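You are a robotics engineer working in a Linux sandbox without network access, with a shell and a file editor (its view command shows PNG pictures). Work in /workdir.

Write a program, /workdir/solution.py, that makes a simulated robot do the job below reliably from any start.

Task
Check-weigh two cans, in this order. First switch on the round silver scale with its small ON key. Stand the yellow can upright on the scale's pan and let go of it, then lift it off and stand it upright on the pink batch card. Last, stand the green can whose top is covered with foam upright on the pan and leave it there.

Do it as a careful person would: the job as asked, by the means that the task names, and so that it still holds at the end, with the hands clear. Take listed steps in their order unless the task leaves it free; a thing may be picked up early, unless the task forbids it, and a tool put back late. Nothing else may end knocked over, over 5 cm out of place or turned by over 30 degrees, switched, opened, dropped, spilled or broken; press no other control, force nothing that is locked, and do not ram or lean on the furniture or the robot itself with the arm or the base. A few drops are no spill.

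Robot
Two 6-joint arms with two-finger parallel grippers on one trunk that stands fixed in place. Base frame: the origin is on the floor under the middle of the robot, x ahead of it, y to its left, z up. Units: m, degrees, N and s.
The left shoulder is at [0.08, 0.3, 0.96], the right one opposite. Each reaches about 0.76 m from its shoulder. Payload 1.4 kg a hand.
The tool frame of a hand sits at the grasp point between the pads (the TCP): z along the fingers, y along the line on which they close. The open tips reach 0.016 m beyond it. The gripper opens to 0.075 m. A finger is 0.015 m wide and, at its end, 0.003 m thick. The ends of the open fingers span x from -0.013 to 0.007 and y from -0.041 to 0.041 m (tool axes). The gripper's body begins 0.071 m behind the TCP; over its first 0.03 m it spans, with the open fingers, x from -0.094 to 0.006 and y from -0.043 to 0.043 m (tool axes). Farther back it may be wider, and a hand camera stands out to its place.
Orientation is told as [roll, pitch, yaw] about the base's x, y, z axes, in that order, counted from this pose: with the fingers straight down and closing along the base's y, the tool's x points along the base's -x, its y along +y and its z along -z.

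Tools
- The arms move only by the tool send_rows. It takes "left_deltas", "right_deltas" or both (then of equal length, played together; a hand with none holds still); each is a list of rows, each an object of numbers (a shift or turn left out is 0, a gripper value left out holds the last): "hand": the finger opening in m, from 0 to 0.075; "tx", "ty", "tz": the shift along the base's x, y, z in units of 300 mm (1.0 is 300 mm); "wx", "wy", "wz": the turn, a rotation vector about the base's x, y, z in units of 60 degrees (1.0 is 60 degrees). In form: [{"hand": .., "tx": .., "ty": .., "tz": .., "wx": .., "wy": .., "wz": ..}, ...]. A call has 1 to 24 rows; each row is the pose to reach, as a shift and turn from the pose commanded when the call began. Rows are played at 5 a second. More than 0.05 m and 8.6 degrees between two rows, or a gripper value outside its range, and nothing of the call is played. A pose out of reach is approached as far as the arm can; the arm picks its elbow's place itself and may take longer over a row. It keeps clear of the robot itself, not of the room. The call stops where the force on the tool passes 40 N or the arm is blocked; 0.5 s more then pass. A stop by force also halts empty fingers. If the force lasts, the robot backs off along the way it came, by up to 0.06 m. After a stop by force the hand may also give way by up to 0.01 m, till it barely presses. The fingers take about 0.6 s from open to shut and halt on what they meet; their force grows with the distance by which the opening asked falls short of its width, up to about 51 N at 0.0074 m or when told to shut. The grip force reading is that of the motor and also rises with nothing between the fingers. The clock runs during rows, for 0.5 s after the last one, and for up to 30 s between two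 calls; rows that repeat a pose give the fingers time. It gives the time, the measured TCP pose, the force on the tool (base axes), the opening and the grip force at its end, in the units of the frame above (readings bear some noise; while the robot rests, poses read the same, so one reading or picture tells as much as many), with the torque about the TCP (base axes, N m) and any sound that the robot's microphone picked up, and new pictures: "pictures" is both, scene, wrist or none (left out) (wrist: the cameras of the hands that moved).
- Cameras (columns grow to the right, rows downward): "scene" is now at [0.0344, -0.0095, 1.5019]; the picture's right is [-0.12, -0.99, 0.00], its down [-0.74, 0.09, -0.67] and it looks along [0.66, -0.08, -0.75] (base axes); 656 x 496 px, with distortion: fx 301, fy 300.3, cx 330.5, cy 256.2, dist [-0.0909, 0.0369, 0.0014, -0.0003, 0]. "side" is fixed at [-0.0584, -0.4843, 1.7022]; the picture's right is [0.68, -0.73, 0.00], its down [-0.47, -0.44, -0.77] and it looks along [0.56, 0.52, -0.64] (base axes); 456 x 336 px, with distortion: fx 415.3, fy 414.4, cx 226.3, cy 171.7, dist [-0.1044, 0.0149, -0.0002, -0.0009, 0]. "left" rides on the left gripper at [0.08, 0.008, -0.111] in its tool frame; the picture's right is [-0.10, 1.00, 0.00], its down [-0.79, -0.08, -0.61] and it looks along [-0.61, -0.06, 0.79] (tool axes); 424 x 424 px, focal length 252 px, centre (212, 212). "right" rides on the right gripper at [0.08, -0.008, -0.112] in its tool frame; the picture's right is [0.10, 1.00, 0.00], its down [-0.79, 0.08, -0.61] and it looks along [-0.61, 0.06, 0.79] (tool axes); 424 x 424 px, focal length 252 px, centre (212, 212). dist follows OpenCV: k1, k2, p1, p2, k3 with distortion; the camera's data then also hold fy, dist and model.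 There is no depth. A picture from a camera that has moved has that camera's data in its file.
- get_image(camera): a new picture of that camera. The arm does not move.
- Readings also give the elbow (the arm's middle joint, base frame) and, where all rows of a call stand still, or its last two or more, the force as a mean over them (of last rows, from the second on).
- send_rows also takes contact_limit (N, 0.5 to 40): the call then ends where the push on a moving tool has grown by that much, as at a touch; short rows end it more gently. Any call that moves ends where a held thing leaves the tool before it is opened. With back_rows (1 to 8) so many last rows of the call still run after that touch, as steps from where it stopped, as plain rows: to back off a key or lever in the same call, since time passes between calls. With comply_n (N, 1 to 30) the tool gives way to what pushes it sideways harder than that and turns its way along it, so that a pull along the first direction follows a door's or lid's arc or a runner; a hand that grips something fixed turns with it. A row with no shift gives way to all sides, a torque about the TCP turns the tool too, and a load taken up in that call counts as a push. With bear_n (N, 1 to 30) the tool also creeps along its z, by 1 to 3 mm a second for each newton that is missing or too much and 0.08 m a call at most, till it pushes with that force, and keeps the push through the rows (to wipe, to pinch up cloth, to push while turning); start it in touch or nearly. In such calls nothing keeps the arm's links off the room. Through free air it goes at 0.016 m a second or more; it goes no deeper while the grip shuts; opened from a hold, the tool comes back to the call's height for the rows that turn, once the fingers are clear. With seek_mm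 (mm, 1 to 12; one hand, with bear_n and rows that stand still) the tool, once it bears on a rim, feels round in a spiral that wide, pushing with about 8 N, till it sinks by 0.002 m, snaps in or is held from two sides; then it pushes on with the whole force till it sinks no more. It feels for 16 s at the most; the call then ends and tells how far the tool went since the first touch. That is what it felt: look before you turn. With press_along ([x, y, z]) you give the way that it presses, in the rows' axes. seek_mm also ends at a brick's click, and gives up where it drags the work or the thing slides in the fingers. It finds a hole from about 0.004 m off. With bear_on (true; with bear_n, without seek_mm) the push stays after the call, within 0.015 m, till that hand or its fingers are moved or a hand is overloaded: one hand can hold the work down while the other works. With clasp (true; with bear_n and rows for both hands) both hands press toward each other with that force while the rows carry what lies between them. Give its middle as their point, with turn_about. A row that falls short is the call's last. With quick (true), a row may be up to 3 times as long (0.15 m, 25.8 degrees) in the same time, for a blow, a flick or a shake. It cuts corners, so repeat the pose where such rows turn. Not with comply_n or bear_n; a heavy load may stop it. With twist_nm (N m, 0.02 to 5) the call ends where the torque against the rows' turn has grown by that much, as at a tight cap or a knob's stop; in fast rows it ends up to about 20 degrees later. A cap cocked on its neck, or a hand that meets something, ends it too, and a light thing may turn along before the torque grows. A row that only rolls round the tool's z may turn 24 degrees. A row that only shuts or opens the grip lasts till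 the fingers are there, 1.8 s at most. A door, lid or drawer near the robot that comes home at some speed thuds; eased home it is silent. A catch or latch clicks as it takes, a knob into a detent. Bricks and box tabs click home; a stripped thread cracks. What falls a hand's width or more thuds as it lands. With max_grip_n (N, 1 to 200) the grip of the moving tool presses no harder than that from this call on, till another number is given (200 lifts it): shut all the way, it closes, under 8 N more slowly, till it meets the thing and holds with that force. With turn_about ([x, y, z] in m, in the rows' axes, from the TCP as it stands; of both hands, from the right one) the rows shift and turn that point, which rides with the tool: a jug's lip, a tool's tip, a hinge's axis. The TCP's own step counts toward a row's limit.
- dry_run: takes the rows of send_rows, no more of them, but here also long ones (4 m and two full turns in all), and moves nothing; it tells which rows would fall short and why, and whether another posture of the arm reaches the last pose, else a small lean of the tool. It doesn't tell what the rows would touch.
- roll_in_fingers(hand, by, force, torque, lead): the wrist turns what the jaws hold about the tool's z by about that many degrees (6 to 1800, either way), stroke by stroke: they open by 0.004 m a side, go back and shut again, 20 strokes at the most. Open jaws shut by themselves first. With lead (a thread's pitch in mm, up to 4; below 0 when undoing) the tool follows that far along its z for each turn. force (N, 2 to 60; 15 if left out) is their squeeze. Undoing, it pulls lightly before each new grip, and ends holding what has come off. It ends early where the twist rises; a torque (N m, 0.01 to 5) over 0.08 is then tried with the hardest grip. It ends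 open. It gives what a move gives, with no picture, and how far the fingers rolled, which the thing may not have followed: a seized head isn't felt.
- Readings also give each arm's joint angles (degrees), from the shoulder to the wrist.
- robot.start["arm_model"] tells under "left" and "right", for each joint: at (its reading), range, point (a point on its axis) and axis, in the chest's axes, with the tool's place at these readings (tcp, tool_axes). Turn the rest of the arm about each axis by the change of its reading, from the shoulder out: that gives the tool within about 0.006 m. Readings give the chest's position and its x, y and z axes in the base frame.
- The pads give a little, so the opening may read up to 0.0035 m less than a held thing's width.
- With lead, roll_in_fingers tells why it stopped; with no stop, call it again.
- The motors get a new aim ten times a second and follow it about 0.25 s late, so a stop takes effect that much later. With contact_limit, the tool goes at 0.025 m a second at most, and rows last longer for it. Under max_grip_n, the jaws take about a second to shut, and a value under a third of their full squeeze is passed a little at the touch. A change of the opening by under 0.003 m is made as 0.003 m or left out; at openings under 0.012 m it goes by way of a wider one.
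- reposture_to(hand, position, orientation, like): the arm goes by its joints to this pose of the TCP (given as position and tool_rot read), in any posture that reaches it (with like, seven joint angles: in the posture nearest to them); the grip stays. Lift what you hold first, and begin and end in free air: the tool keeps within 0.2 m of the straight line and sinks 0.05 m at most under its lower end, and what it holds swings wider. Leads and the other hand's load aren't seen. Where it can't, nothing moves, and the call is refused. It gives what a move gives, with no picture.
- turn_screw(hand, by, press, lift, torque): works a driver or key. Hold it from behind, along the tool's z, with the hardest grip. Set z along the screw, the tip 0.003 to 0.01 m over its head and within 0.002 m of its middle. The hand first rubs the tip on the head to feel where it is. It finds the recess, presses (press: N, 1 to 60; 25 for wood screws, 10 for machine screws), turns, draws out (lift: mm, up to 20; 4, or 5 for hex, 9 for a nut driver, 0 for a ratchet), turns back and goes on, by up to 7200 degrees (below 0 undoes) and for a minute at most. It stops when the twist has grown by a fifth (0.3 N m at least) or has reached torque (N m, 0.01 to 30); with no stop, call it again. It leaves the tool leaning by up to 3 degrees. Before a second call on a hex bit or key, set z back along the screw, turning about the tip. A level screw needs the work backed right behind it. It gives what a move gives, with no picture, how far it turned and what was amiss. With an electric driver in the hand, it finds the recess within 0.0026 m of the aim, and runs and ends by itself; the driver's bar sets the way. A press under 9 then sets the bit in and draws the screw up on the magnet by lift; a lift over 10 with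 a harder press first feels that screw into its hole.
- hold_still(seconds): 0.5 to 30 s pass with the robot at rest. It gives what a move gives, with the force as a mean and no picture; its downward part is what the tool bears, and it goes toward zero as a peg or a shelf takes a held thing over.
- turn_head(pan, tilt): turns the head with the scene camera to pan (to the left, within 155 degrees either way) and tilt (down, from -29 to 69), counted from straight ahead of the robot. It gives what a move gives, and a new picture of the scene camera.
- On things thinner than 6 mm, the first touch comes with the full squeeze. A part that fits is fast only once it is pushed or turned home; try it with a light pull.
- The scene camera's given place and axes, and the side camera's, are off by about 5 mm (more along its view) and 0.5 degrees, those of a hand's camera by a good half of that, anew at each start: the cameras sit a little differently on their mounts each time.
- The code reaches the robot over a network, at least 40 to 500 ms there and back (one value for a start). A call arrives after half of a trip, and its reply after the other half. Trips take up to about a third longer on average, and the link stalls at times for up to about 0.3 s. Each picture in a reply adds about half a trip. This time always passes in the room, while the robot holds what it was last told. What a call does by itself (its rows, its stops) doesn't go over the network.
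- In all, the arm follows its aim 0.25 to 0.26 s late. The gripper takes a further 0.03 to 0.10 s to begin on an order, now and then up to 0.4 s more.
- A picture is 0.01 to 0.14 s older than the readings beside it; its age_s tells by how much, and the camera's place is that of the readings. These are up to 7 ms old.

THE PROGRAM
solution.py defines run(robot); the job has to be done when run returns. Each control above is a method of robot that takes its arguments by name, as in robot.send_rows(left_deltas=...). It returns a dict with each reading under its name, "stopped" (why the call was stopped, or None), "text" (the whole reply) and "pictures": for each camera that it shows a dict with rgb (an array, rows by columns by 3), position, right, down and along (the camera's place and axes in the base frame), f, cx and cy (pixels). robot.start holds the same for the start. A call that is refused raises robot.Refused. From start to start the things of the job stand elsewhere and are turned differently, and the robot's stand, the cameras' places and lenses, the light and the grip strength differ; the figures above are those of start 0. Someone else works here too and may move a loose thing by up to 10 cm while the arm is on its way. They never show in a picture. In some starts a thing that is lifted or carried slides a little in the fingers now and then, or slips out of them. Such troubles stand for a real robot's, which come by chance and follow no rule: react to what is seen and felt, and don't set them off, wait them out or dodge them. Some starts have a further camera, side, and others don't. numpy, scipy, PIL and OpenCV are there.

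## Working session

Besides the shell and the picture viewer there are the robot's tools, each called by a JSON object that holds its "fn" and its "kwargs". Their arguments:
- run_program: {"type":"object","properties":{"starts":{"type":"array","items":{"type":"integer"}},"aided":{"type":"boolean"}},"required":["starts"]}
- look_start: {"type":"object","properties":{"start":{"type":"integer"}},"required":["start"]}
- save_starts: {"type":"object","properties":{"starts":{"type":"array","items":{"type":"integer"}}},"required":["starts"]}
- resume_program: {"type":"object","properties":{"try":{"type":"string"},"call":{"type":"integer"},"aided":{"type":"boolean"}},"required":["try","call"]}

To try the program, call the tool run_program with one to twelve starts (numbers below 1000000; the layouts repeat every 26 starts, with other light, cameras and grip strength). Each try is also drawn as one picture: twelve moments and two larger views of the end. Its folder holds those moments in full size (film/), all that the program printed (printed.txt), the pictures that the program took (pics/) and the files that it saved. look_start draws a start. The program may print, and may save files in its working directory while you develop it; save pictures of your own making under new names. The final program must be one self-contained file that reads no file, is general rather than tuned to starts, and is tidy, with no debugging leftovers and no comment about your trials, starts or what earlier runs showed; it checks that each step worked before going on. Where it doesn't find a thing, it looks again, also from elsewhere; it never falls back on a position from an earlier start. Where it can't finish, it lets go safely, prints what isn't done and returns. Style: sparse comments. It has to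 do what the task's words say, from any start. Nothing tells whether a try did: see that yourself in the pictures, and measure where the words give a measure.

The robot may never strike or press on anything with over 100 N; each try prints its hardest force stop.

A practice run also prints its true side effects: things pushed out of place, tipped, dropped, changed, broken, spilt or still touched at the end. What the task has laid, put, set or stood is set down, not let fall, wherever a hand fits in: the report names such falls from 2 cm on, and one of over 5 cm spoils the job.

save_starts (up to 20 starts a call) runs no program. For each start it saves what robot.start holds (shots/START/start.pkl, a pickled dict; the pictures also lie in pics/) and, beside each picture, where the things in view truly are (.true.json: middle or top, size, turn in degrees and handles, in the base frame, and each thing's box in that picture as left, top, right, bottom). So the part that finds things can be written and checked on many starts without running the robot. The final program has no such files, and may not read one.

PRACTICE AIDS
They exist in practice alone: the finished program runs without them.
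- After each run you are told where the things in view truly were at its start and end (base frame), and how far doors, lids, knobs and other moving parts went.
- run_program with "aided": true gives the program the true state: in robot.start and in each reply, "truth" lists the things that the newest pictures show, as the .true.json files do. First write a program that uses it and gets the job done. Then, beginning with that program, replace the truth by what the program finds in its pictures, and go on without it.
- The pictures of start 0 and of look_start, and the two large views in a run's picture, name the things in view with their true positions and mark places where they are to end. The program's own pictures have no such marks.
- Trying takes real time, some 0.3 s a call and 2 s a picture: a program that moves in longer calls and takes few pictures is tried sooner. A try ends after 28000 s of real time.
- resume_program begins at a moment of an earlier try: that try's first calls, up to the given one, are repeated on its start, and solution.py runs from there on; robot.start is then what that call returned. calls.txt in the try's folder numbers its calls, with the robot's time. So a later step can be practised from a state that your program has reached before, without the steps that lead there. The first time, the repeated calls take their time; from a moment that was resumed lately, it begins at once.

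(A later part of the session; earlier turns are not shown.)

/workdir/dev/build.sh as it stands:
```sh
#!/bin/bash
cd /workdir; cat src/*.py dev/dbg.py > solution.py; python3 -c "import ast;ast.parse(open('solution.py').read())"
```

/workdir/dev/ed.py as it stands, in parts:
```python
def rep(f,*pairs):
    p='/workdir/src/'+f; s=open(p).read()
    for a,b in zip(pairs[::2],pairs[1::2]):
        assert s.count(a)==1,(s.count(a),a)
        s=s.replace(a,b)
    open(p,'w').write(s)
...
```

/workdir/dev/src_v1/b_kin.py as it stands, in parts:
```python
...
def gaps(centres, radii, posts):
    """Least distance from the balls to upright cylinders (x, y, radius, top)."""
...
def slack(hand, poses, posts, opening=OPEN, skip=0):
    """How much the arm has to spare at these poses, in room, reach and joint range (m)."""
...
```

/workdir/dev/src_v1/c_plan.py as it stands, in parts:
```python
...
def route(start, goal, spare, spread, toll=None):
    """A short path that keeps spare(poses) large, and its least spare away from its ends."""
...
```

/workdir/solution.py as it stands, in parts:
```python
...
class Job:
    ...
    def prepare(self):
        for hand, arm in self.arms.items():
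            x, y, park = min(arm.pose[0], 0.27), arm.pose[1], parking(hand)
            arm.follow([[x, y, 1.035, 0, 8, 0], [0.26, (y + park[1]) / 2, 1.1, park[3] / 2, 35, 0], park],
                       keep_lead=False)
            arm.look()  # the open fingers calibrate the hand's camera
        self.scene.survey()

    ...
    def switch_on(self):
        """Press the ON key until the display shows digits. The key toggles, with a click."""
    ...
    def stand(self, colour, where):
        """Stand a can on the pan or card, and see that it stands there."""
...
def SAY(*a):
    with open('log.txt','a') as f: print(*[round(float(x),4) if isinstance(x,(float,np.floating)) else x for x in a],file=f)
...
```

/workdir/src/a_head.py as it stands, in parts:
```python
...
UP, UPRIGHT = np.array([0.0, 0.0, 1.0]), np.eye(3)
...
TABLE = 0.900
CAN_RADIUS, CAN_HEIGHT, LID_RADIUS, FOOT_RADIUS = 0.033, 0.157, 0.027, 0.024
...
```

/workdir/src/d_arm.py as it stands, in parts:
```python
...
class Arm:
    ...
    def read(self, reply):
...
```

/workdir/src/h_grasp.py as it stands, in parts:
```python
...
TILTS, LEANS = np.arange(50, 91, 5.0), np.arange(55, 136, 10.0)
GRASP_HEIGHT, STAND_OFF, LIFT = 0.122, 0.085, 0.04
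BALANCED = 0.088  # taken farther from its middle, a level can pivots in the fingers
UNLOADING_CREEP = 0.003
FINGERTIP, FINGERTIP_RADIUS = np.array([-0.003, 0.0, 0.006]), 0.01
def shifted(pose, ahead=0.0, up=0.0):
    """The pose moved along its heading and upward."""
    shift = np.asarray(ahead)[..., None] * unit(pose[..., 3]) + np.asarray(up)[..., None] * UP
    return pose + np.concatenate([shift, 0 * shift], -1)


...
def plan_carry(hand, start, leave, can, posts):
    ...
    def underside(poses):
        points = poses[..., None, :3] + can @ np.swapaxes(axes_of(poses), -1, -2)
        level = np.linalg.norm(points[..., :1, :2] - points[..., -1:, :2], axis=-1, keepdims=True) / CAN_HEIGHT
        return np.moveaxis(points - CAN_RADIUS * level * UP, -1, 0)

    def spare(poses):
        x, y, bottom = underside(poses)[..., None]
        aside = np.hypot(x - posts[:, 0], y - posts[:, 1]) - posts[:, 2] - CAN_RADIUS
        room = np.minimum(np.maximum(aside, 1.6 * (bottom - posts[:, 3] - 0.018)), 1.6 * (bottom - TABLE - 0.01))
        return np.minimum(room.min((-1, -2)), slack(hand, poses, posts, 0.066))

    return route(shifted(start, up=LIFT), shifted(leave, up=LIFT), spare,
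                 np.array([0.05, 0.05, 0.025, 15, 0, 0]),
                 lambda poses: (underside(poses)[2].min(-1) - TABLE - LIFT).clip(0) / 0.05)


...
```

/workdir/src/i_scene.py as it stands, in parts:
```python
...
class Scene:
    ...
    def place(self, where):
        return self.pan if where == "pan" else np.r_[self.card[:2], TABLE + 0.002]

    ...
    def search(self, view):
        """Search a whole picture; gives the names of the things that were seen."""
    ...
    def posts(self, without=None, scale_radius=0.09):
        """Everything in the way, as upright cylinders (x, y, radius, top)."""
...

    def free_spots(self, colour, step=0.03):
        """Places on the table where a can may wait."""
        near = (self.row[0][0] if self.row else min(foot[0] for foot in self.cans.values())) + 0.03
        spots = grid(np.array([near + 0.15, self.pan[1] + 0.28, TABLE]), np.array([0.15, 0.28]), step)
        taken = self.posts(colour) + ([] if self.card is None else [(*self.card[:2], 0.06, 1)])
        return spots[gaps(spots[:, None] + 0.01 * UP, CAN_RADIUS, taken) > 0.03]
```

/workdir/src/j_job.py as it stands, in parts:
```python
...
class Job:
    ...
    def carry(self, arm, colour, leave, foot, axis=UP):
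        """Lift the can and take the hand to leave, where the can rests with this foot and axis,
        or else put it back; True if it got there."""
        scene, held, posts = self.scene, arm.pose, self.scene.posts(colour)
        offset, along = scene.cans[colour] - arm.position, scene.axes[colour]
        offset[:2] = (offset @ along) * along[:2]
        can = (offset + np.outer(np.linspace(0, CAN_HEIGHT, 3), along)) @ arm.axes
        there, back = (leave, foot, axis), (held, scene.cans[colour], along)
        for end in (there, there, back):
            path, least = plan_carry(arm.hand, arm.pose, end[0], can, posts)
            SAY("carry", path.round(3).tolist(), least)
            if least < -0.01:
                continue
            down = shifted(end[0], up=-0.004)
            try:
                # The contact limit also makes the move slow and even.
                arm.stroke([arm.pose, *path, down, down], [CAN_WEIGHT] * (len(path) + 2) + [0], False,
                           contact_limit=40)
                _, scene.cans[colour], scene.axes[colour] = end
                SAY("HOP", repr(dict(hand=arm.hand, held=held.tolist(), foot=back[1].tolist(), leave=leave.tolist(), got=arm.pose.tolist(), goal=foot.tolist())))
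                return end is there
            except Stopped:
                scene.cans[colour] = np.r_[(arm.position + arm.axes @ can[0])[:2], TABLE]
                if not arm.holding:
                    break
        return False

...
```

View /workdir/runs/026_start33/film.png

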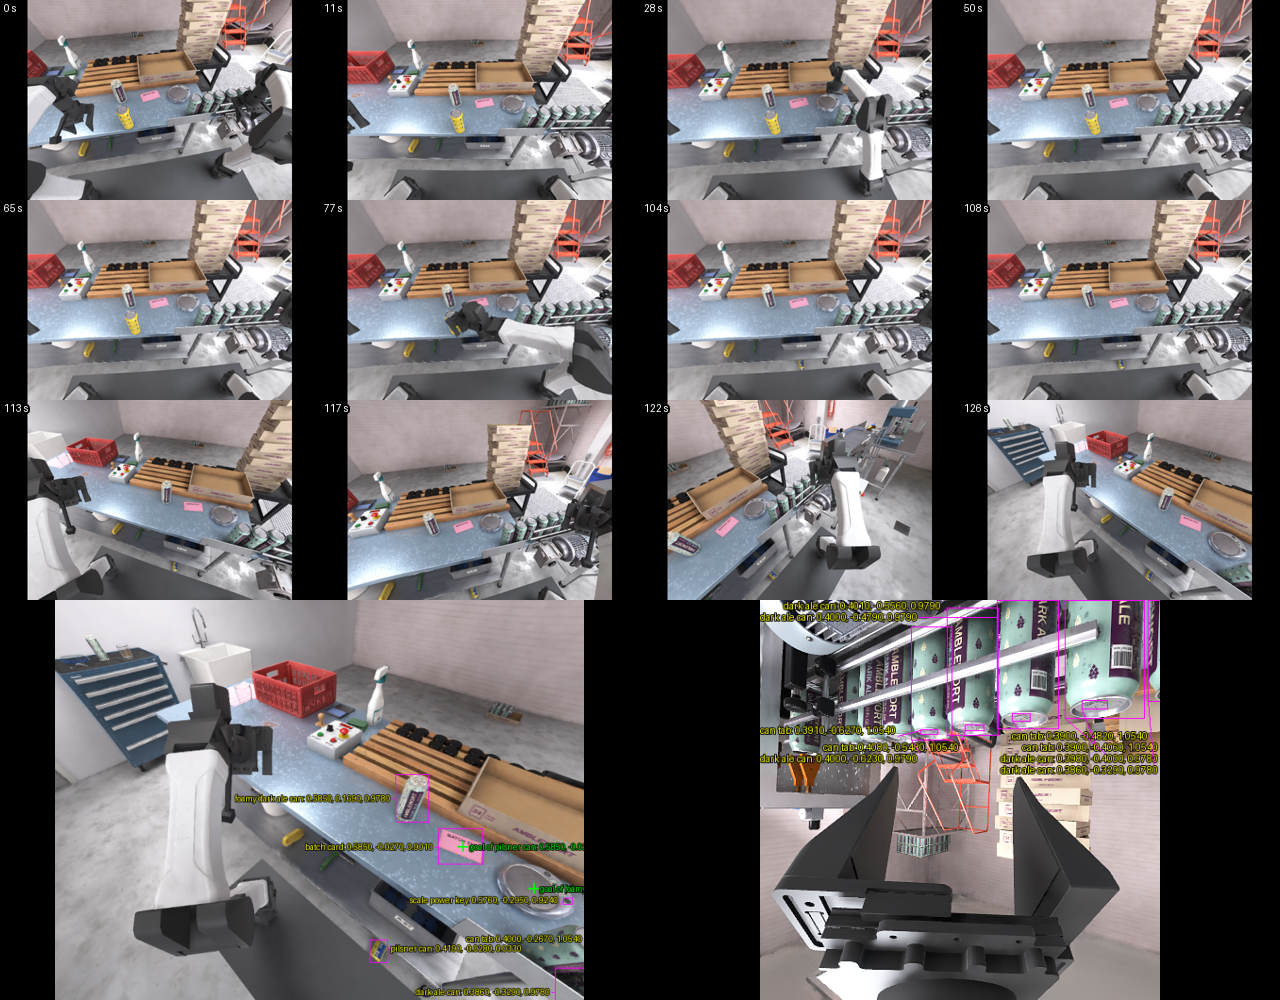

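```bash
cd /workdir && sed -n 75,100p runs/026_start33/log.txt | cut -c1-420; tail -22 runs/026_start33/calls.txt | cut -c1-200 | head -12; grep -h -B1 -A3 'STOP' runs/026_start29/log.txt | cut -c1-330
```

```text
   pic 14 scene 
  see green [0.5851 0.166  0.9   ] 0.69
  card [  0.5841  -0.0293 -74.754 ] 0.7688
  scale [  0.5526  -0.2138 -47.7152] 0.8386
carry [[0.389, 0.125, 1.06, 52.497, 65.216, -0.924], [0.427, 0.027, 1.053, 19.216, 65.216, -0.924], [0.48, -0.05, 1.062, -1.399, 65.216, -0.924], [0.498, -0.103, 1.097, -12.527, 65.216, -0.924], [0.559, -0.221, 1.094, -39.984, 65.216, -0.924]] 0.0307
   stroke [2 2 6 4 2 5 1 2] [ 53.  47. 203. 125.  68. 165.  39.  40.]
   [96r24] 446 18 1090 16 71 2 | res 113 -239 -40 -56 -6 -3 | F 0 -1 -3 w0.0 STOP ['stopped in row 11 (right hand): the held thing left the tool; the commanded pose is now the measured one']
   [99r14] 378 0 1149 16 71 2 | res -2 -2 1 0 0 0 | F 2 3 2 w0.0  ['heard: thud, thud']
right travel [  0.24  -0.46   1.15 -35.    50.     0.  ] least 0.074 2
   [104r21] 239 -457 1149 -35 50 0 | res 1 -3 1 0 0 0 | F 0 2 -4 w0.0  
   [106r3] 239 -458 1149 -35 50 0 | res 1 -3 1 0 0 0 | F 0 0 -2 w74.7  
   pic 15 scene 
  see yellow [0.278  0.3593 0.9   ] 0.18
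  fallen [0.2765 0.2215 0.933 ] [-0.0273  0.9996  0.    ] 0.267 0.0
  see green [0.5839 0.1659 0.9   ] 0.7
  card [  0.5844  -0.0295 -75.0969] 0.9963
  scale [  0.5524  -0.2131 -48.07  ] 0.8296
   pic 16 scene 
  see yellow [0.2774 0.3605 0.9   ] 0.18
  fallen [0.2766 0.2213 0.933 ] [-0.0297  0.9996  0.    ] 0.2688 0.0
  see green [0.5838 0.1659 0.9   ] 0.71
  card [  0.5842  -0.0293 -74.6975] 0.9964
  scale [  0.5526  -0.2128 -48.3068] 0.8417
   pic 17 scene 
  see yellow [0.274  0.3415 0.9   ] 0.18
  fallen [0.2223 0.1676 0.933 ] [0.1647 0.9863 0.    ] 0.1964 0.0
38 82.1 s send_rows
39 83.8 s send_rows
40 83.9 s get_image
41 95.5 s send_rows
42 99.0 s send_rows
43 104.0 s send_rows
44 105.7 s send_rows
45 105.9 s get_image
46 107.9 s turn_head
47 108.2 s get_image
48 110.5 s turn_head
49 110.8 s get_image
   stroke [2 2 4 2 3 6 3 2] [ 41.  37.  87.  41.  69. 135.  53.  49.]
   [141r24] 565 -424 1139 -55 69 9 | res -3 162 -108 50 -5 -5 | F 1 0 0 w0.0 STOP ['stopped in row 5 (right hand): the held thing left the tool; the commanded pose is now the measured one']
   [144r14] 528 -364 1192 -55 69 8 | res -5 0 8 0 1 1 | F 3 -1 -1 w0.0  
right travel [  0.24  -0.46   1.15 -35.    50.     0.  ] least 0.034 2
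   [148r14] 242 -460 1152 -35 51 0 | res -2 0 -2 0 -1 0 | F 2 -1 2 w0.0  
```

```bash
cd /workdir && python3 - <<'E'
import glob,re,ast
n=0
for f in sorted(glob.glob('runs/*/log.txt')):
    L=open(f).read().split('\n')
    if f[5:8]<'017': continue
    n+=sum(l.startswith('carry') for l in L)
    for i,l in enumerate(L):
        if 'left the tool' in l:
            c=[x for x in L[:i] if x.startswith('carry')][-1]
            mv=[x for x in L[:i] if x.startswith('==')][-1].split()[2:5]
            try: p=ast.literal_eval(c[6:c.rindex(']')+1])
            except Exception: p=[[0]*6]*2
            nxt=[x for x in L[i:] if x.startswith('  see '+mv[0])][:1]
            th=[x[x.index('heard'):] for x in L[i:i+3] if 'heard' in x]
            print(f[5:17],mv,'from',p[0][:5],'to',p[-1][:3],'|',re.search(r'\] (.*?) \|',l).group(1),re.search(r'row \d+',l).group(0),nxt,th)
print(n,'carries')
E
```

```text
017_start8/l ['green', 'pan', 'right'] from [0.472, 0.211, 1.072, 50.369] to [0.55, -0.201, 1.106] | 477 162 1118 39 79 4 row 6 ['  see green None 0.0 None 0.0'] []Traceback (most recent call last):
  File "<stdin>", line 15, in <module>
AttributeError: 'NoneType' object has no attribute 'group'
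```

```bash
cd /workdir && cat > dev/slips.py <<'E'
import glob,re,ast,sys
n=0
for f in sorted(glob.glob('runs/*/log.txt')):
    L=open(f).read().split('\n')
    if f[5:8]<(sys.argv[1] if sys.argv[1:] else '017'): continue
    n+=sum(l.startswith('carry') for l in L)
    for i,l in enumerate(L):
        if 'left the tool' in l:
            c=[x for x in L[:i] if x.startswith('carry')][-1]
            mv=[x for x in L[:i] if x.startswith('==')][-1].split()[2:5]
            try: p=ast.literal_eval(c[6:c.rindex(']')+1])
            except Exception: p=[[0]*6]*2
            nxt=[x[6:50] for x in L[i:] if x.startswith('  see '+mv[0])][:1]
            th=[x[x.index('heard'):] for x in L[i:i+3] if 'heard' in x]
            row=re.search(r'row \d+',l)
            print(f[5:16],*mv,'from',p[0][:5],'to',p[-1][:3],'|',re.search(r'\] (.*?) \|',l).group(1),row.group(0) if row else l[l.rindex('['):][:90],nxt,th)
print(n,'carries')
E
python3 dev/slips.py
```

```text
017_start8/ green pan right from [0.472, 0.211, 1.072, 50.369] to [0.55, -0.201, 1.106] | 477 162 1118 39 79 4 row 6 ['green None 0.0 None 0.0'] []Traceback (most recent call last):
  File "/workdir/dev/slips.py", line 16, in <module>
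    print(f[5:16],*mv,'from',p[0][:5],'to',p[-1][:3],'|',re.search(r'\] (.*?) \|',l).group(1),row.group(0) if row else l[l.rindex('['):][:90],nxt,th)
                                                         ^^^^^^^^^^^^^^^^^^^^^^^^^^^^^^^^^
AttributeError: 'NoneType' object has no attribute 'group'
```

```bash
cd /workdir && sed -i "s/if 'left the tool' in l:/if 'left the tool' in l and l.startswith('   ['):/; s/re.search(r'\\\\] (.\*?) \\\\|',l).group(1)/l[3:42]/" dev/slips.py && python3 dev/slips.py
```

```text
017_start8/ green pan right from [0.472, 0.211, 1.072, 50.369] to [0.55, -0.201, 1.106] | [172r24] 477 162 1118 39 79 4 | res 74  row 6 ['green None 0.0 None 0.0'] []
018_start19 yellow pan right from [0.472, 0.005, 1.067, 93.512] to [0.571, -0.228, 1.101] | [82r24] 475 10 1082 92 68 -5 | res 95 - row 3 ['yellow [ 0.4662 -0.0122  0.9   ] 0.74'] []
018_start19 yellow card right from [0.574, -0.216, 1.097, -36.315] to [0.589, 0.037, 1.065] | [178r24] 581 -216 1116 -35 69 2 | res 8 row 4 ['yellow [ 0.5667 -0.2112  0.934 ] 0.67'] []
020_start2/ yellow pan left from [0.495, 0.117, 1.098, -21.1] to [0.646, -0.059, 1.132] | [87l24] 502 114 1154 -21 94 0 | res 144 row 6 ['yellow [0.5157 0.1231 0.9   ] 0.67'] []
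020_start25 yellow pan left from [0.649, 0.172, 1.074, -7.3] to [0.66, -0.118, 1.108] | [94l24] 651 172 1119 -7 99 -3 | res 10  row 5 ['yellow [0.6443 0.1763 0.9   ] 0.64'] []
020_start25 green pan left from [0.516, 0.315, 1.07, 2.104] to [0.656, -0.115, 1.104] | [250l24] 527 303 1116 1 99 -2 | res 130 row 5 ['green None 0.0'] []
021_start43 green pan right from [0.421, 0.238, 1.07, 56.405] to [0.553, -0.214, 1.104] | [173r24] 428 246 1093 57 72 1 | res 125 row 3 ['green [0.4211 0.2341 0.9   ] 0.57'] []
024_start25 green left [ from [0.512, 0.272, 0.976, -17.528, 26.128] to [0.527, 0.276, 0.976] | [391l24] 522 271 992 -15 30 -18 | res 5 row 5 ['green None 0.0'] []
024_start25 green left [ from [0.515, 0.265, 0.98, -18.286, 26.285] to [0.531, 0.272, 0.98] | [423l24] 527 264 995 -12 30 -19 | res 4 row 7 ['green None 0.0'] []
026_start29 yellow card right from [0.557, -0.426, 1.108, -57.505, 64.938] to [0.561, -0.262, 1.076] | [141r24] 565 -424 1139 -55 69 9 | res - row 5 ['yellow [ 0.563  -0.4259  0.934 ] 0.71'] []
026_start33 yellow pan right from [0.389, 0.125, 1.06, 52.497, 65.216] to [0.559, -0.221, 1.094] | [96r24] 446 18 1090 16 71 2 | res 113 - row 11 ['yellow [0.278  0.3593 0.9   ] 0.18'] ["heard: thud, thud']"]
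122 carries
```

```bash
cd /workdir && cp -r src dev/src_v2 && python3 - <<'E'
import sys; sys.path.insert(0,'dev')
from ed import rep
rep('h_grasp.py',
'''GRASP_HEIGHT, STAND_OFF, LIFT = 0.122, 0.085, 0.04
''','''GRASP_HEIGHT, STAND_OFF, LIFT = 0.122, 0.085, 0.04
LOW = 0.022  # carrying height over a clear surface
''',
'''    def spare(poses):
        x, y, bottom = underside(poses)[..., None]
        aside = np.hypot(x - posts[:, 0], y - posts[:, 1]) - posts[:, 2] - CAN_RADIUS
        room = np.minimum(np.maximum(aside, 1.6 * (bottom - posts[:, 3] - 0.018)), 1.6 * (bottom - TABLE - 0.01))
        return np.minimum(room.min((-1, -2)), slack(hand, poses, posts, 0.066))

    return route(shifted(start, up=LIFT), shifted(leave, up=LIFT), spare,
                 np.array([0.05, 0.05, 0.025, 15, 0, 0]),
                 lambda poses: (underside(poses)[2].min(-1) - TABLE - LIFT).clip(0) / 0.05)
''','''    ahead = posts[:, 3] > underside(start)[2].min() + 0.001
    tops = posts[:, 3] + np.where(ahead, LIFT, LOW)

    def spare(poses):
        x, y, bottom = underside(poses)[..., None]
        aside = np.hypot(x - posts[:, 0], y - posts[:, 1]) - posts[:, 2] - CAN_RADIUS
        room = np.minimum(np.maximum(aside, 0.035 + 1.6 * (bottom - tops)), 0.035 + 1.6 * (bottom - TABLE - LOW))
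        return np.minimum(room.min((-1, -2)), slack(hand, poses, posts, 0.066))

    return route(shifted(start, up=LOW), shifted(leave, up=LIFT), spare,
                 np.array([0.05, 0.05, 0.025, 15, 0, 0]),
                 lambda poses: (underside(poses)[2].min(-1) - TABLE - LOW).clip(0) / 0.04)
''')
rep('j_job.py','''        scene, held, posts = self.scene, arm.pose, self.scene.posts(colour)
''','''        scene, held, posts = self.scene, arm.pose, self.scene.posts(colour) + self.scene.card_posts()
''')
rep('i_scene.py','''    def free_spots(self, colour, step=0.03):''','''    def card_posts(self):
        return [] if self.card is None else [(*self.card[:2], 0.06, self.place("card")[2])]

    def free_spots(self, colour, step=0.03):''',
'''        taken = self.posts(colour) + ([] if self.card is None else [(*self.card[:2], 0.06, 1)])
        return spots[gaps(spots[:, None] + 0.01 * UP, CAN_RADIUS, taken) > 0.03]''',
'''        return spots[gaps(spots[:, None], CAN_RADIUS, self.posts(colour) + self.card_posts()) > 0.03]''')
E
dev/build.sh; cat dev/mock.py | head -70
```

```text
"""kinematic mock: checks row limits and reach"""
import warnings; warnings.simplefilter('ignore')
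import pickle, json, glob, numpy as np, runpy, sys, os, time
from scipy.spatial.transform import Rotation as Ro
class Refused(Exception): pass
class Mock:
    Refused=Refused
    def __init__(s,k,ns):
        s.ns=ns; s.start=pickle.load(open(f'/workdir/shots/{k}/start.pkl','rb'))
        s.truth=[t for f in glob.glob(f'/workdir/shots/{k}/pics/*.true.json') for t in json.load(open(f))['things']]
        s.start['truth']=s.truth; s.st=dict(s.start); s.t=0; s.calls=0
        s.P={h:(np.array(s.start[h+'_position']),Ro.from_euler('xyz',s.start[h+'_tool_rot'],degrees=True).as_matrix()*[-1,1,-1]) for h in ('left','right')}
    def reply(s,text=''):
        r=dict(s.st); r['t']=s.t; r['text']=text; s.calls+=1
        for h,(p,R) in s.P.items():
            r[h+'_position']=list(p); r[h+'_tool_rot']=list(Ro.from_matrix(R*[-1,1,-1]).as_euler('xyz',degrees=True))
        return r
    def send_rows(s,left_deltas=None,right_deltas=None,**kw):
        text=''
        for h,rows in (('left',left_deltas),('right',right_deltas)):
            if not rows: continue
            if not 1<=len(rows)<=24: raise Refused('rows')
            p0,R0=s.P[h]; p,R=p0,R0
            for r in rows:
                p1=p0+.3*np.array([r.get(k,0) for k in ('tx','ty','tz')]); R1=Ro.from_rotvec(60*np.array([r.get(k,0) for k in ('wx','wy','wz')]),degrees=True).as_matrix()@R0
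                if np.linalg.norm(p1-p)>.05 or np.degrees(Ro.from_matrix(R1@R.T).magnitude())>8.6: raise Refused('step')
                P=s.ns['Posture'](h,p1,R1); q,m=P.angles,P.spare_reach
                if m<0 or (q<s.ns['JOINT_LOW']).any() or (q>s.ns['JOINT_HIGH']).any(): text='out of reach'; print('   OUT OF REACH',h,p1,q.round(),m); break
                p,R=p1,R1
                if 'hand' in r: s.st[h+'_gripper_width']=r['hand'] if r['hand'] or p1[2]>1.1 else .065
            s.P[h]=(p,R); s.t+=.2*len(rows)+.7
        return s.reply(text)
    def get_image(s,camera): return s.reply()
    def turn_head(s,pan,tilt): return s.reply()
    def hold_still(s,seconds): s.t+=seconds; return s.reply()
if __name__=='__main__':
    os.makedirs('/tmp/mock',exist_ok=True); os.chdir('/tmp/mock')
    for k in map(int,sys.argv[1:]):
        ns=runpy.run_path('/workdir/solution.py'); g=ns['run'].__globals__; g['measure_scale']=lambda v,sc,w:(g['on_key'](sc),.3,.9); g['measure_can']=lambda v,c,f,a,w:(f+.157*a,a,.9); g['Scene'].update=lambda s,v,held=None:{'yellow','green','pan','card'}; m=Mock(k,ns); t=time.time(); ns['run'](m); print(k,'ok',round(m.t),m.calls,'cpu',round(time.time()-t,1))
```

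```bash
cd /workdir && for k in 0 2 5 7 8 19 25; do (mkdir -p /tmp/m$k; sed "s#/tmp/mock#/tmp/m$k#g" dev/mock.py > /tmp/m$k/mock.py; rm -f /tmp/m$k/log.txt; python3 /tmp/m$k/mock.py $k >/tmp/m$k/out 2>&1) & done; wait; cat > dev/prof.py <<'E'
import sys,ast,numpy as np
for f in sys.argv[1:]:
    print(f)
    for l in open(f):
        if l.startswith('=='): mv=l.split()[2:5]
        if l.startswith('carry'):
            p=np.array(ast.literal_eval(l[6:l.rindex(']')+1])); s=np.r_[0,np.cumsum(np.linalg.norm(np.diff(p[:,:2],axis=0),axis=1))]
            print('  ',*mv,' '.join('%d:%d'%(1e3*a,1e3*(z-1.022)) for a,z in zip(s,p[:,2])),l[l.rindex(']')+1:].strip())
E
cat /tmp/m{0,2,5,7,8,19,25}/out | tr '\n' ' '; python3 dev/prof.py /tmp/m{0,2,5,7,8,19,25}/log.txt
```

```text
Done. 0 ok 124 76 cpu 40.5 Stopped: could not find the foamy green can. Not done: finding the things; switching the scale on; weighing the yellow can; standing the yellow can on the card; standing the foamy green can on the pan; the last check 2 ok 8 20 cpu 38.5 Done. 5 ok 186 109 cpu 47.0 Done. 7 ok 125 77 cpu 42.6 Done. 8 ok 123 76 cpu 43.7 Done. 19 ok 126 76 cpu 42.5 Stopped: could not find the foamy green can. Not done: finding the things; switching the scale on; weighing the yellow can; standing the yellow can on the card; standing the foamy green can on the pan; the last check 25 ok 10 20 cpu 40.8 /tmp/m0/log.txt
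   yellow pan right 0:22 102:24 186:42 216:74 340:74 0.0281
   yellow card right 0:56 127:56 175:22 234:38 240:42 0.0295
   green pan right 0:22 131:22 283:26 407:74 530:74 0.0305
/tmp/m2/log.txt
/tmp/m5/log.txt
   yellow pan right 0:22 33:22 91:48 151:76 266:74 0.0287
   yellow card right 0:56 63:58 94:58 134:54 155:40 0.0322
   yellow card left 0:22 7:38 45:42 73:44 131:42 0.0311
   green pan left 0:22 133:26 244:20 278:28 323:40 0.0338
   green pan right 0:22 10:54 26:70 63:78 156:74 0.0277
/tmp/m7/log.txt
   yellow pan right 0:22 115:24 215:50 256:76 373:74 0.0283
   yellow card right 0:56 79:58 135:56 163:40 186:42 0.0313
   green pan right 0:22 137:22 234:28 330:74 453:74 0.0308
/tmp/m8/log.txt
   yellow pan right 0:22 78:22 130:48 155:74 283:74 0.0309
   yellow card right 0:56 56:58 125:58 172:36 202:42 0.0303
   green pan right 0:22 107:24 232:22 309:74 448:74 0.035
/tmp/m19/log.txt
   yellow pan right 0:22 23:24 62:24 118:74 241:74 0.0283
   yellow card right 0:56 41:58 121:56 211:22 254:42 0.0298
   green pan right 0:22 99:22 175:44 224:76 343:74 0.0284
/tmp/m25/log.txt
```

```bash
cd /workdir && cat > dev/test_endure.py <<'E'


# test: many carries back and forth, at two carrying heights
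def run(robot):
    global LOW
    job = Job(robot)
    job.prepare()
    job.switch_on()
    try:
        for i in range(14):
            LOW = (0.022, 0.04)[i % 2]
            SAY("! LOW", LOW)
            job.stand("yellow", "pan")
            job.stand("yellow", "card")
    except Failed as error:
        print("Stopped", error)
    print("Done.", i)
E
dev/build.sh && cat dev/test_endure.py >> solution.py
```

```text
(no output)
```

{"fn": "run_program", "kwargs": {"starts": [8,19,25,29,33,43], "aided": true}}

```text
start 8: the program ran to its end; ended at 1998 s after 873 calls; force stops 0; side effects: none; picture: runs/027_start8/film.png
truly, at the start (base frame, m): scale power key middle [0.576, -0.295, 0.924], slid to -0.0 (shut 0.0, open 0.002); pilsner can middle [0.43, 0.045, 0.978], turned 111.0 degrees; scale pan top [0.552, -0.213, 0.934], turned -90.0 degrees; batch card middle [0.582, -0.01, 0.901], turned -74.0 degrees; foamy dark ale can middle [0.479, 0.205, 0.978], turned 115.0 degrees; can tab middle [0.39, -0.482, 1.054], turned to -0.0 degrees (shut 0.0, open 85.0); can tab middle [0.39, -0.406, 1.054], turned to -0.0 degrees (shut 0.0, open 85.0); dark ale can middle [0.4, -0.479, 0.979], turned 26.0 degrees; dark ale can middle [0.398, -0.4, 0.978], turned 38.0 degrees; can tab middle [0.408, -0.548, 1.054], turned to -0.0 degrees (shut 0.0, open 85.0); can tab middle [0.378, -0.321, 1.054], turned to -0.0 degrees (shut 0.0, open 85.0); dark ale can middle [0.401, -0.556, 0.979], turned -74.0 degrees; dark ale can middle [0.386, -0.329, 0.978], turned 5.0 degrees; dark ale can middle [0.4, -0.623, 0.979], turned 172.0 degrees; can tab middle [0.4, -0.267, 1.054], turned to -0.0 degrees (shut 0.0, open 85.0); dark ale can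 middle [0.392, -0.259, 0.978], turned 125.0 degrees
truly, at the end (base frame, m): scale power key middle [0.576, -0.296, 0.924], slid to -0.0 (shut 0.0, open 0.002); pilsner can middle [0.586, 0.001, 0.981], turned -161.0 degrees; scale pan top [0.552, -0.213, 0.934], turned -90.0 degrees; batch card middle [0.581, -0.002, 0.901], turned -75.0 degrees; foamy dark ale can middle [0.479, 0.205, 0.978], turned 115.0 degrees; can tab middle [0.39, -0.482, 1.054], turned to -0.0 degrees (shut 0.0, open 85.0); can tab middle [0.39, -0.406, 1.054], turned to -0.0 degrees (shut 0.0, open 85.0); can tab middle [0.378, -0.321, 1.054], turned to -0.0 degrees (shut 0.0, open 85.0); can tab middle [0.408, -0.548, 1.054], turned to -0.0 degrees (shut 0.0, open 85.0); dark ale can middle [0.4, -0.479, 0.979], turned 26.0 degrees; dark ale can middle [0.398, -0.4, 0.978], turned 38.0 degrees; can tab middle [0.391, -0.627, 1.054], turned to -0.0 degrees (shut 0.0, open 85.0); dark ale can middle [0.401, -0.556, 0.979], turned -74.0 degrees; dark ale can middle [0.386, -0.329, 0.978], turned 5.0 degrees; can tab middle [0.4, -0.267, 1.054], turned to -0.0 degrees (shut 0.0, open 85.0); dark ale can middle [0.4, -0.623, 0.979], turned 172.0 degrees
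truly, parts that move: scale power key slides from 0 (shut) to 2 (open) mm: -0 at the start, -0 to -0 on the way, -0 at the end; can tab turns from 0 (shut) to 85 (open) degrees: -0 at the start, -0 to -0 on the way, -0 at the end; can tab turns from 0 (shut) to 85 (open) degrees: -0 at the start, -0 to -0 on the way, -0 at the end; can tab turns from 0 (shut) to 85 (open) degrees: -0 at the start, -0 to -0 on the way, -0 at the end; can tab turns from 0 (shut) to 85 (open) degrees: -0 at the start, -0 to -0 on the way, -0 at the end; can tab turns from 0 (shut) to 85 (open) degrees: -0 at the start, -0 to -0 on the way, -0 at the end; can tab turns from 0 (shut) to 85 (open) degrees: -0 at the start, -0 to -0 on the way, -0 at the end; scale zero key slides from 0 (shut) to 2 (open) mm: -0 at the start, -0 to -0 on the way, -0 at the end
Done. 13

start 19: the program ran to its end; ended at 964 s after 393 calls; force stops 0; side effects: sample can tipped; sample can was dropped, not set down; picture: runs/027_start19/film.png
truly, at the start (base frame, m): scale power key middle [0.576, -0.295, 0.924], slid to -0.0 (shut 0.0, open 0.002); pilsner can middle [0.47, -0.015, 0.978], turned 79.0 degrees; scale pan top [0.552, -0.213, 0.934], turned -90.0 degrees; batch card middle [0.583, 0.035, 0.901], turned 74.0 degrees; foamy dark ale can middle [0.395, 0.09, 0.978], turned 84.0 degrees; can tab middle [0.39, -0.482, 1.054], turned to -0.0 degrees (shut 0.0, open 85.0); can tab middle [0.39, -0.406, 1.054], turned to -0.0 degrees (shut 0.0, open 85.0); dark ale can middle [0.4, -0.479, 0.979], turned 26.0 degrees; dark ale can middle [0.398, -0.4, 0.978], turned 38.0 degrees; can tab middle [0.408, -0.548, 1.054], turned to -0.0 degrees (shut 0.0, open 85.0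); dark ale can middle [0.401, -0.556, 0.979], turned -74.0 degrees; can tab middle [0.378, -0.321, 1.054], turned to -0.0 degrees (shut 0.0, open 85.0); dark ale can middle [0.386, -0.329, 0.978], turned 5.0 degrees; can tab middle [0.391, -0.627, 1.054], turned to -0.0 degrees (shut 0.0, open 85.0); dark ale can middle [0.4, -0.623, 0.979], turned 172.0 degrees; can tab middle [0.4, -0.267, 1.054], turned to -0.0 degrees (shut 0.0, open 85.0)
truly, at the end (base frame, m): scale power key middle [0.575, -0.296, 0.924], slid to -0.0 (shut 0.0, open 0.002); pilsner can middle [0.609, -0.091, 0.933], turned 21.0 degrees; scale pan top [0.551, -0.214, 0.934], turned -90.0 degrees; batch card middle [0.586, 0.049, 0.901], turned 73.0 degrees; foamy dark ale can middle [0.395, 0.09, 0.978], turned 84.0 degrees; can tab middle [0.39, -0.482, 1.054], turned to -0.0 degrees (shut 0.0, open 85.0); can tab middle [0.39, -0.406, 1.054], turned to -0.0 degrees (shut 0.0, open 85.0); can tab middle [0.408, -0.548, 1.054], turned to -0.0 degrees (shut 0.0, open 85.0); can tab middle [0.378, -0.321, 1.054], turned to -0.0 degrees (shut 0.0, open 85.0); dark ale can middle [0.4, -0.479, 0.979], turned 26.0 degrees; can tab middle [0.391, -0.627, 1.054], turned to -0.0 degrees (shut 0.0, open 85.0); dark ale can middle [0.398, -0.4, 0.978], turned 38.0 degrees; dark ale can middle [0.401, -0.556, 0.979], turned -74.0 degrees; dark ale can middle [0.386, -0.329, 0.978], turned 5.0 degrees; can tab middle [0.4, -0.267, 1.054], turned to -0.0 degrees (shut 0.0, open 85.0); dark ale can middle [0.4, -0.623, 0.979], turned 172.0 degrees
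truly, parts that move: scale power key slides from 0 (shut) to 2 (open) mm: -0 at the start, -0 to -0 on the way, -0 at the end; can tab turns from 0 (shut) to 85 (open) degrees: -0 at the start, -0 to -0 on the way, -0 at the end; can tab turns from 0 (shut) to 85 (open) degrees: -0 at the start, -0 to -0 on the way, -0 at the end; can tab turns from 0 (shut) to 85 (open) degrees: -0 at the start, -0 to -0 on the way, -0 at the end; can tab turns from 0 (shut) to 85 (open) degrees: -0 at the start, -0 to -0 on the way, -0 at the end; can tab turns from 0 (shut) to 85 (open) degrees: -0 at the start, -0 to -0 on the way, -0 at the end; can tab turns from 0 (shut) to 85 (open) degrees: -0 at the start, -0 to -0 on the way, -0 at the end; scale zero key slides from 0 (shut) to 2 (open) mm: -0 at the start, -0 to -0 on the way, -0 at the end
Stopped the yellow can would not stand on the scale
Done. 4

start 25: the program ran to its end; ended at 1764 s after 617 calls; force stops 0; side effects: none; picture: runs/027_start25/film.png
truly, at the start (base frame, m): pilsner can middle [0.641, 0.173, 0.978], turned -10.0 degrees; scale pan top [0.652, -0.113, 0.934], turned -90.0 degrees; batch card middle [0.697, 0.06, 0.901], turned 0.0 degrees; foamy dark ale can middle [0.513, 0.315, 0.978], turned -58.0 degrees; dark ale can middle [0.486, -0.229, 0.978], turned 5.0 degrees; dark ale can middle [0.498, -0.3, 0.978], turned 38.0 degrees; dark ale can middle [0.492, -0.159, 0.978], turned 125.0 degrees; can tab middle [0.478, -0.221, 1.054], turned to -0.0 degrees (shut 0.0, open 85.0); dark ale can middle [0.5, -0.379, 0.979], turned 26.0 degrees; can tab middle [0.49, -0.306, 1.054], turned to -0.0 degrees (shut 0.0, open 85.0); can tab middle [0.5, -0.167, 1.054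], turned to -0.0 degrees (shut 0.0, open 85.0); can tab middle [0.49, -0.382, 1.054], turned to -0.0 degrees (shut 0.0, open 85.0); dark ale can middle [0.501, -0.456, 0.979], turned -74.0 degrees; can tab middle [0.508, -0.448, 1.054], turned to -0.0 degrees (shut 0.0, open 85.0); dark ale can middle [0.5, -0.523, 0.979], turned 172.0 degrees; can tab middle [0.491, -0.527, 1.054], turned to -0.0 degrees (shut 0.0, open 85.0)
truly, at the end (base frame, m): pilsner can middle [0.686, 0.058, 0.981], turned 91.0 degrees; scale pan top [0.652, -0.113, 0.934], turned -90.0 degrees; batch card middle [0.698, 0.06, 0.901], turned 0.0 degrees; foamy dark ale can middle [0.513, 0.315, 0.978], turned -58.0 degrees; can tab middle [0.491, -0.527, 1.054], turned to -0.0 degrees (shut 0.0, open 85.0); can tab middle [0.49, -0.382, 1.054], turned to -0.0 degrees (shut 0.0, open 85.0); can tab middle [0.508, -0.448, 1.054], turned to -0.0 degrees (shut 0.0, open 85.0); can tab middle [0.508, -0.597, 1.054], turned to -0.0 degrees (shut 0.0, open 85.0); can tab middle [0.49, -0.306, 1.054], turned to -0.0 degrees (shut 0.0, open 85.0); dark ale can middle [0.501, -0.456, 0.979], turned -74.0 degrees; dark ale can middle [0.5, -0.523, 0.979], turned 172.0 degrees; dark ale can middle [0.5, -0.379, 0.979], turned 26.0 degrees; can tab middle [0.504, -0.645, 1.054], turned to -0.0 degrees (shut 0.0, open 85.0); dark ale can middle [0.501, -0.589, 0.979], turned -98.0 degrees; near outfeed clamp knob middle [0.402, -0.74, 1.007], turned to 0.0 degrees (shut 0.0, open 180.0); can tab middle [0.478, -0.221, 1.054], turned to -0.0 degrees (shut 0.0, open 85.0)
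truly, parts that move: can tab turns from 0 (shut) to 85 (open) degrees: -0 at the start, -0 to -0 on the way, -0 at the end; can tab turns from 0 (shut) to 85 (open) degrees: -0 at the start, -0 to -0 on the way, -0 at the end; can tab turns from 0 (shut) to 85 (open) degrees: -0 at the start, -0 to -0 on the way, -0 at the end; can tab turns from 0 (shut) to 85 (open) degrees: -0 at the start, -0 to -0 on the way, -0 at the end; can tab turns from 0 (shut) to 85 (open) degrees: -0 at the start, -0 to -0 on the way, -0 at the end; can tab turns from 0 (shut) to 85 (open) degrees: -0 at the start, -0 to -0 on the way, -0 at the end; can tab turns from 0 (shut) to 85 (open) degrees: -0 at the start, -0 to -0 on the way, -0 at the end; can tab turns from 0 (shut) to 85 (open) degrees: -0 at the start, -0 to -0 on the way, -0 at the end
Done. 13

start 29: the program ran to its end; ended at 1464 s after 672 calls; force stops 0; side effects: none; picture: runs/027_start29/film.png
truly, at the start (base frame, m): scale power key middle [0.576, -0.495, 0.924], slid to -0.0 (shut 0.0, open 0.002); pilsner can middle [0.406, -0.145, 0.978], turned 138.0 degrees; scale pan top [0.552, -0.413, 0.934], turned -90.0 degrees; batch card middle [0.563, -0.255, 0.901], turned -4.0 degrees; foamy dark ale can middle [0.589, -0.124, 0.978], turned -123.0 degrees; can tab middle [0.378, -0.521, 1.054], turned to -0.0 degrees (shut 0.0, open 85.0); can tab middle [0.4, -0.467, 1.054], turned to -0.0 degrees (shut 0.0, open 85.0); dark ale can middle [0.392, -0.459, 0.978], turned 125.0 degrees; dark ale can middle [0.386, -0.529, 0.978], turned 5.0 degrees; can tab middle [0.39, -0.606, 1.054], turned to -0.0 degrees (shut 0.0, open 85.0); dark ale can middle [0.398, -0.6, 0.978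], turned 38.0 degrees; can tab middle [0.39, -0.682, 1.054], turned to -0.0 degrees (shut 0.0, open 85.0); dark ale can middle [0.4, -0.679, 0.979], turned 26.0 degrees; dark ale can middle [0.401, -0.756, 0.979], turned -74.0 degrees; can tab middle [0.399, -0.153, 1.054], turned to -0.0 degrees (shut 0.0, open 85.0); digital scale middle [0.566, -0.43, 0.917], turned 41.0 degrees
truly, at the end (base frame, m): scale power key middle [0.576, -0.496, 0.924], slid to -0.0 (shut 0.0, open 0.002); pilsner can middle [0.566, -0.258, 0.981], turned 115.0 degrees; scale pan top [0.552, -0.413, 0.934], turned -90.0 degrees; batch card middle [0.568, -0.254, 0.901], turned -4.0 degrees; foamy dark ale can middle [0.597, -0.096, 0.978], turned -139.0 degrees; can tab middle [0.378, -0.521, 1.054], turned to -0.0 degrees (shut 0.0, open 85.0); can tab middle [0.4, -0.467, 1.054], turned to -0.0 degrees (shut 0.0, open 85.0); dark ale can middle [0.392, -0.459, 0.978], turned 125.0 degrees; can tab middle [0.39, -0.606, 1.054], turned to -0.0 degrees (shut 0.0, open 85.0); dark ale can middle [0.386, -0.529, 0.978], turned 5.0 degrees; dark ale can middle [0.398, -0.6, 0.978], turned 38.0 degrees; can tab middle [0.39, -0.682, 1.054], turned to -0.0 degrees (shut 0.0, open 85.0); dark ale can middle [0.4, -0.679, 0.979], turned 26.0 degrees; can tab middle [0.408, -0.748, 1.054], turned to -0.0 degrees (shut 0.0, open 85.0); dark ale can middle [0.401, -0.756, 0.979], turned -74.0 degrees; can tab middle [0.557, -0.263, 1.056], turned to -0.0 degrees (shut 0.0, open 85.0)
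truly, parts that move: scale power key slides from 0 (shut) to 2 (open) mm: -0 at the start, -0 to -0 on the way, -0 at the end; can tab turns from 0 (shut) to 85 (open) degrees: -0 at the start, -0 to -0 on the way, -0 at the end; can tab turns from 0 (shut) to 85 (open) degrees: -0 at the start, -0 to -0 on the way, -0 at the end; can tab turns from 0 (shut) to 85 (open) degrees: -0 at the start, -0 to -0 on the way, -0 at the end; can tab turns from 0 (shut) to 85 (open) degrees: -0 at the start, -0 to -0 on the way, -0 at the end; can tab turns from 0 (shut) to 85 (open) degrees: -0 at the start, -0 to -0 on the way, -0 at the end; can tab turns from 0 (shut) to 85 (open) degrees: -0 at the start, -0 to -0 on the way, -0 at the end; scale zero key slides from 0 (shut) to 2 (open) mm: -0 at the start, -0 to -0 on the way, -0 at the end
Done. 13

start 33: the program ran to its end; ended at 1596 s after 659 calls; force stops 0; side effects: none; picture: runs/027_start33/film.png
truly, at the start (base frame, m): scale power key middle [0.576, -0.295, 0.924], slid to -0.0 (shut 0.0, open 0.002); pilsner can middle [0.378, 0.121, 0.978], turned 13.0 degrees; scale pan top [0.552, -0.213, 0.934], turned -90.0 degrees; batch card middle [0.585, -0.027, 0.901], turned -77.0 degrees; foamy dark ale can middle [0.585, 0.169, 0.978], turned -61.0 degrees; can tab middle [0.39, -0.482, 1.054], turned to -0.0 degrees (shut 0.0, open 85.0); can tab middle [0.39, -0.406, 1.054], turned to -0.0 degrees (shut 0.0, open 85.0); dark ale can middle [0.4, -0.479, 0.979], turned 26.0 degrees; dark ale can middle [0.398, -0.4, 0.978], turned 38.0 degrees; can tab middle [0.376, 0.131, 1.054], turned to -0.0 degrees (shut 0.0, open 85.0); can tab middle [0.408, -0.548, 1.054], turned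 to -0.0 degrees (shut 0.0, open 85.0); dark ale can middle [0.401, -0.556, 0.979], turned -74.0 degrees; can tab middle [0.378, -0.321, 1.054], turned to -0.0 degrees (shut 0.0, open 85.0); dark ale can middle [0.386, -0.329, 0.978], turned 5.0 degrees; can tab middle [0.391, -0.627, 1.054], turned to -0.0 degrees (shut 0.0, open 85.0); dark ale can middle [0.4, -0.623, 0.979], turned 172.0 degrees
truly, at the end (base frame, m): scale power key middle [0.576, -0.296, 0.924], slid to -0.0 (shut 0.0, open 0.002); pilsner can middle [0.591, -0.029, 0.981], turned -55.0 degrees; scale pan top [0.552, -0.213, 0.934], turned -90.0 degrees; batch card middle [0.587, -0.03, 0.901], turned -76.0 degrees; foamy dark ale can middle [0.585, 0.169, 0.978], turned -61.0 degrees; can tab middle [0.39, -0.482, 1.054], turned to -0.0 degrees (shut 0.0, open 85.0); can tab middle [0.39, -0.406, 1.054], turned to -0.0 degrees (shut 0.0, open 85.0); can tab middle [0.408, -0.548, 1.054], turned to -0.0 degrees (shut 0.0, open 85.0); can tab middle [0.378, -0.321, 1.054], turned to -0.0 degrees (shut 0.0, open 85.0); dark ale can middle [0.4, -0.479, 0.979], turned 26.0 degrees; can tab middle [0.391, -0.627, 1.054], turned to -0.0 degrees (shut 0.0, open 85.0); dark ale can middle [0.398, -0.4, 0.978], turned 38.0 degrees; dark ale can middle [0.401, -0.556, 0.979], turned -74.0 degrees; dark ale can middle [0.386, -0.329, 0.978], turned 5.0 degrees; can tab middle [0.4, -0.267, 1.054], turned to -0.0 degrees (shut 0.0, open 85.0); dark ale can middle [0.4, -0.623, 0.979], turned 172.0 degrees
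truly, parts that move: scale power key slides from 0 (shut) to 2 (open) mm: -0 at the start, -0 to -0 on the way, -0 at the end; can tab turns from 0 (shut) to 85 (open) degrees: -0 at the start, -0 to -0 on the way, -0 at the end; can tab turns from 0 (shut) to 85 (open) degrees: -0 at the start, -0 to -0 on the way, -0 at the end; can tab turns from 0 (shut) to 85 (open) degrees: -0 at the start, -0 to -0 on the way, -0 at the end; can tab turns from 0 (shut) to 85 (open) degrees: -0 at the start, -0 to -0 on the way, -0 at the end; can tab turns from 0 (shut) to 85 (open) degrees: -0 at the start, -0 to -0 on the way, -0 at the end; can tab turns from 0 (shut) to 85 (open) degrees: -0 at the start, -0 to -0 on the way, -0 at the end; can tab turns from 0 (shut) to 85 (open) degrees: -0 at the start, -0 to -0 on the way, -0 at the end
Done. 13

start 43: the program ran to its end; ended at 621 s after 259 calls; force stops 0; side effects: sample can tipped; card was pushed out of place; sample can was dropped, not set down; picture: runs/027_start43/film.png
truly, at the start (base frame, m): scale power key middle [0.576, -0.295, 0.924], slid to -0.0 (shut 0.0, open 0.002); pilsner can middle [0.385, 0.131, 0.978], turned -144.0 degrees; scale pan top [0.552, -0.213, 0.934], turned -90.0 degrees; batch card middle [0.592, 0.027, 0.901], turned 95.0 degrees; foamy dark ale can middle [0.419, 0.234, 0.978], turned -81.0 degrees; can tab middle [0.39, -0.482, 1.054], turned to -0.0 degrees (shut 0.0, open 85.0); can tab middle [0.39, -0.406, 1.054], turned to -0.0 degrees (shut 0.0, open 85.0); dark ale can middle [0.4, -0.479, 0.979], turned 26.0 degrees; dark ale can middle [0.398, -0.4, 0.978], turned 38.0 degrees; can tab middle [0.408, -0.548, 1.054], turned to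 -0.0 degrees (shut 0.0, open 85.0); dark ale can middle [0.401, -0.556, 0.979], turned -74.0 degrees; can tab middle [0.391, 0.122, 1.054], turned to -0.0 degrees (shut 0.0, open 85.0); can tab middle [0.378, -0.321, 1.054], turned to -0.0 degrees (shut 0.0, open 85.0); dark ale can middle [0.386, -0.329, 0.978], turned 5.0 degrees; can tab middle [0.391, -0.627, 1.054], turned to -0.0 degrees (shut 0.0, open 85.0); dark ale can middle [0.4, -0.623, 0.979], turned 172.0 degrees
truly, at the end (base frame, m): scale power key middle [0.576, -0.295, 0.924], slid to -0.0 (shut 0.0, open 0.002); pilsner can middle [0.606, 0.039, 0.935], turned 164.0 degrees; scale pan top [0.552, -0.213, 0.934], turned -90.0 degrees; batch card middle [0.606, 0.079, 0.901], turned 94.0 degrees; foamy dark ale can middle [0.419, 0.234, 0.978], turned -81.0 degrees; can tab middle [0.39, -0.482, 1.054], turned to -0.0 degrees (shut 0.0, open 85.0); can tab middle [0.39, -0.406, 1.054], turned to -0.0 degrees (shut 0.0, open 85.0); can tab middle [0.408, -0.548, 1.054], turned to -0.0 degrees (shut 0.0, open 85.0); can tab middle [0.378, -0.321, 1.054], turned to -0.0 degrees (shut 0.0, open 85.0); dark ale can middle [0.4, -0.479, 0.979], turned 26.0 degrees; dark ale can middle [0.398, -0.4, 0.978], turned 38.0 degrees; can tab middle [0.391, -0.627, 1.054], turned to -0.0 degrees (shut 0.0, open 85.0); dark ale can middle [0.401, -0.556, 0.979], turned -74.0 degrees; dark ale can middle [0.386, -0.329, 0.978], turned 5.0 degrees; can tab middle [0.4, -0.267, 1.054], turned to -0.0 degrees (shut 0.0, open 85.0); dark ale can middle [0.4, -0.623, 0.979], turned 172.0 degrees
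truly, parts that move: scale power key slides from 0 (shut) to 2 (open) mm: -0 at the start, -0 to -0 on the way, -0 at the end; can tab turns from 0 (shut) to 85 (open) degrees: -0 at the start, -0 to -0 on the way, -0 at the end; can tab turns from 0 (shut) to 85 (open) degrees: -0 at the start, -0 to -0 on the way, -0 at the end; can tab turns from 0 (shut) to 85 (open) degrees: -0 at the start, -0 to -0 on the way, -0 at the end; can tab turns from 0 (shut) to 85 (open) degrees: -0 at the start, -0 to -0 on the way, -0 at the end; can tab turns from 0 (shut) to 85 (open) degrees: -0 at the start, -0 to -0 on the way, -0 at the end; can tab turns from 0 (shut) to 85 (open) degrees: -0 at the start, -0 to -0 on the way, -0 at the end; can tab turns from 0 (shut) to 85 (open) degrees: -0 at the start, -0 to -0 on the way, -0 at the end
Stopped the yellow can would not stand on the batch card
Done. 2
```

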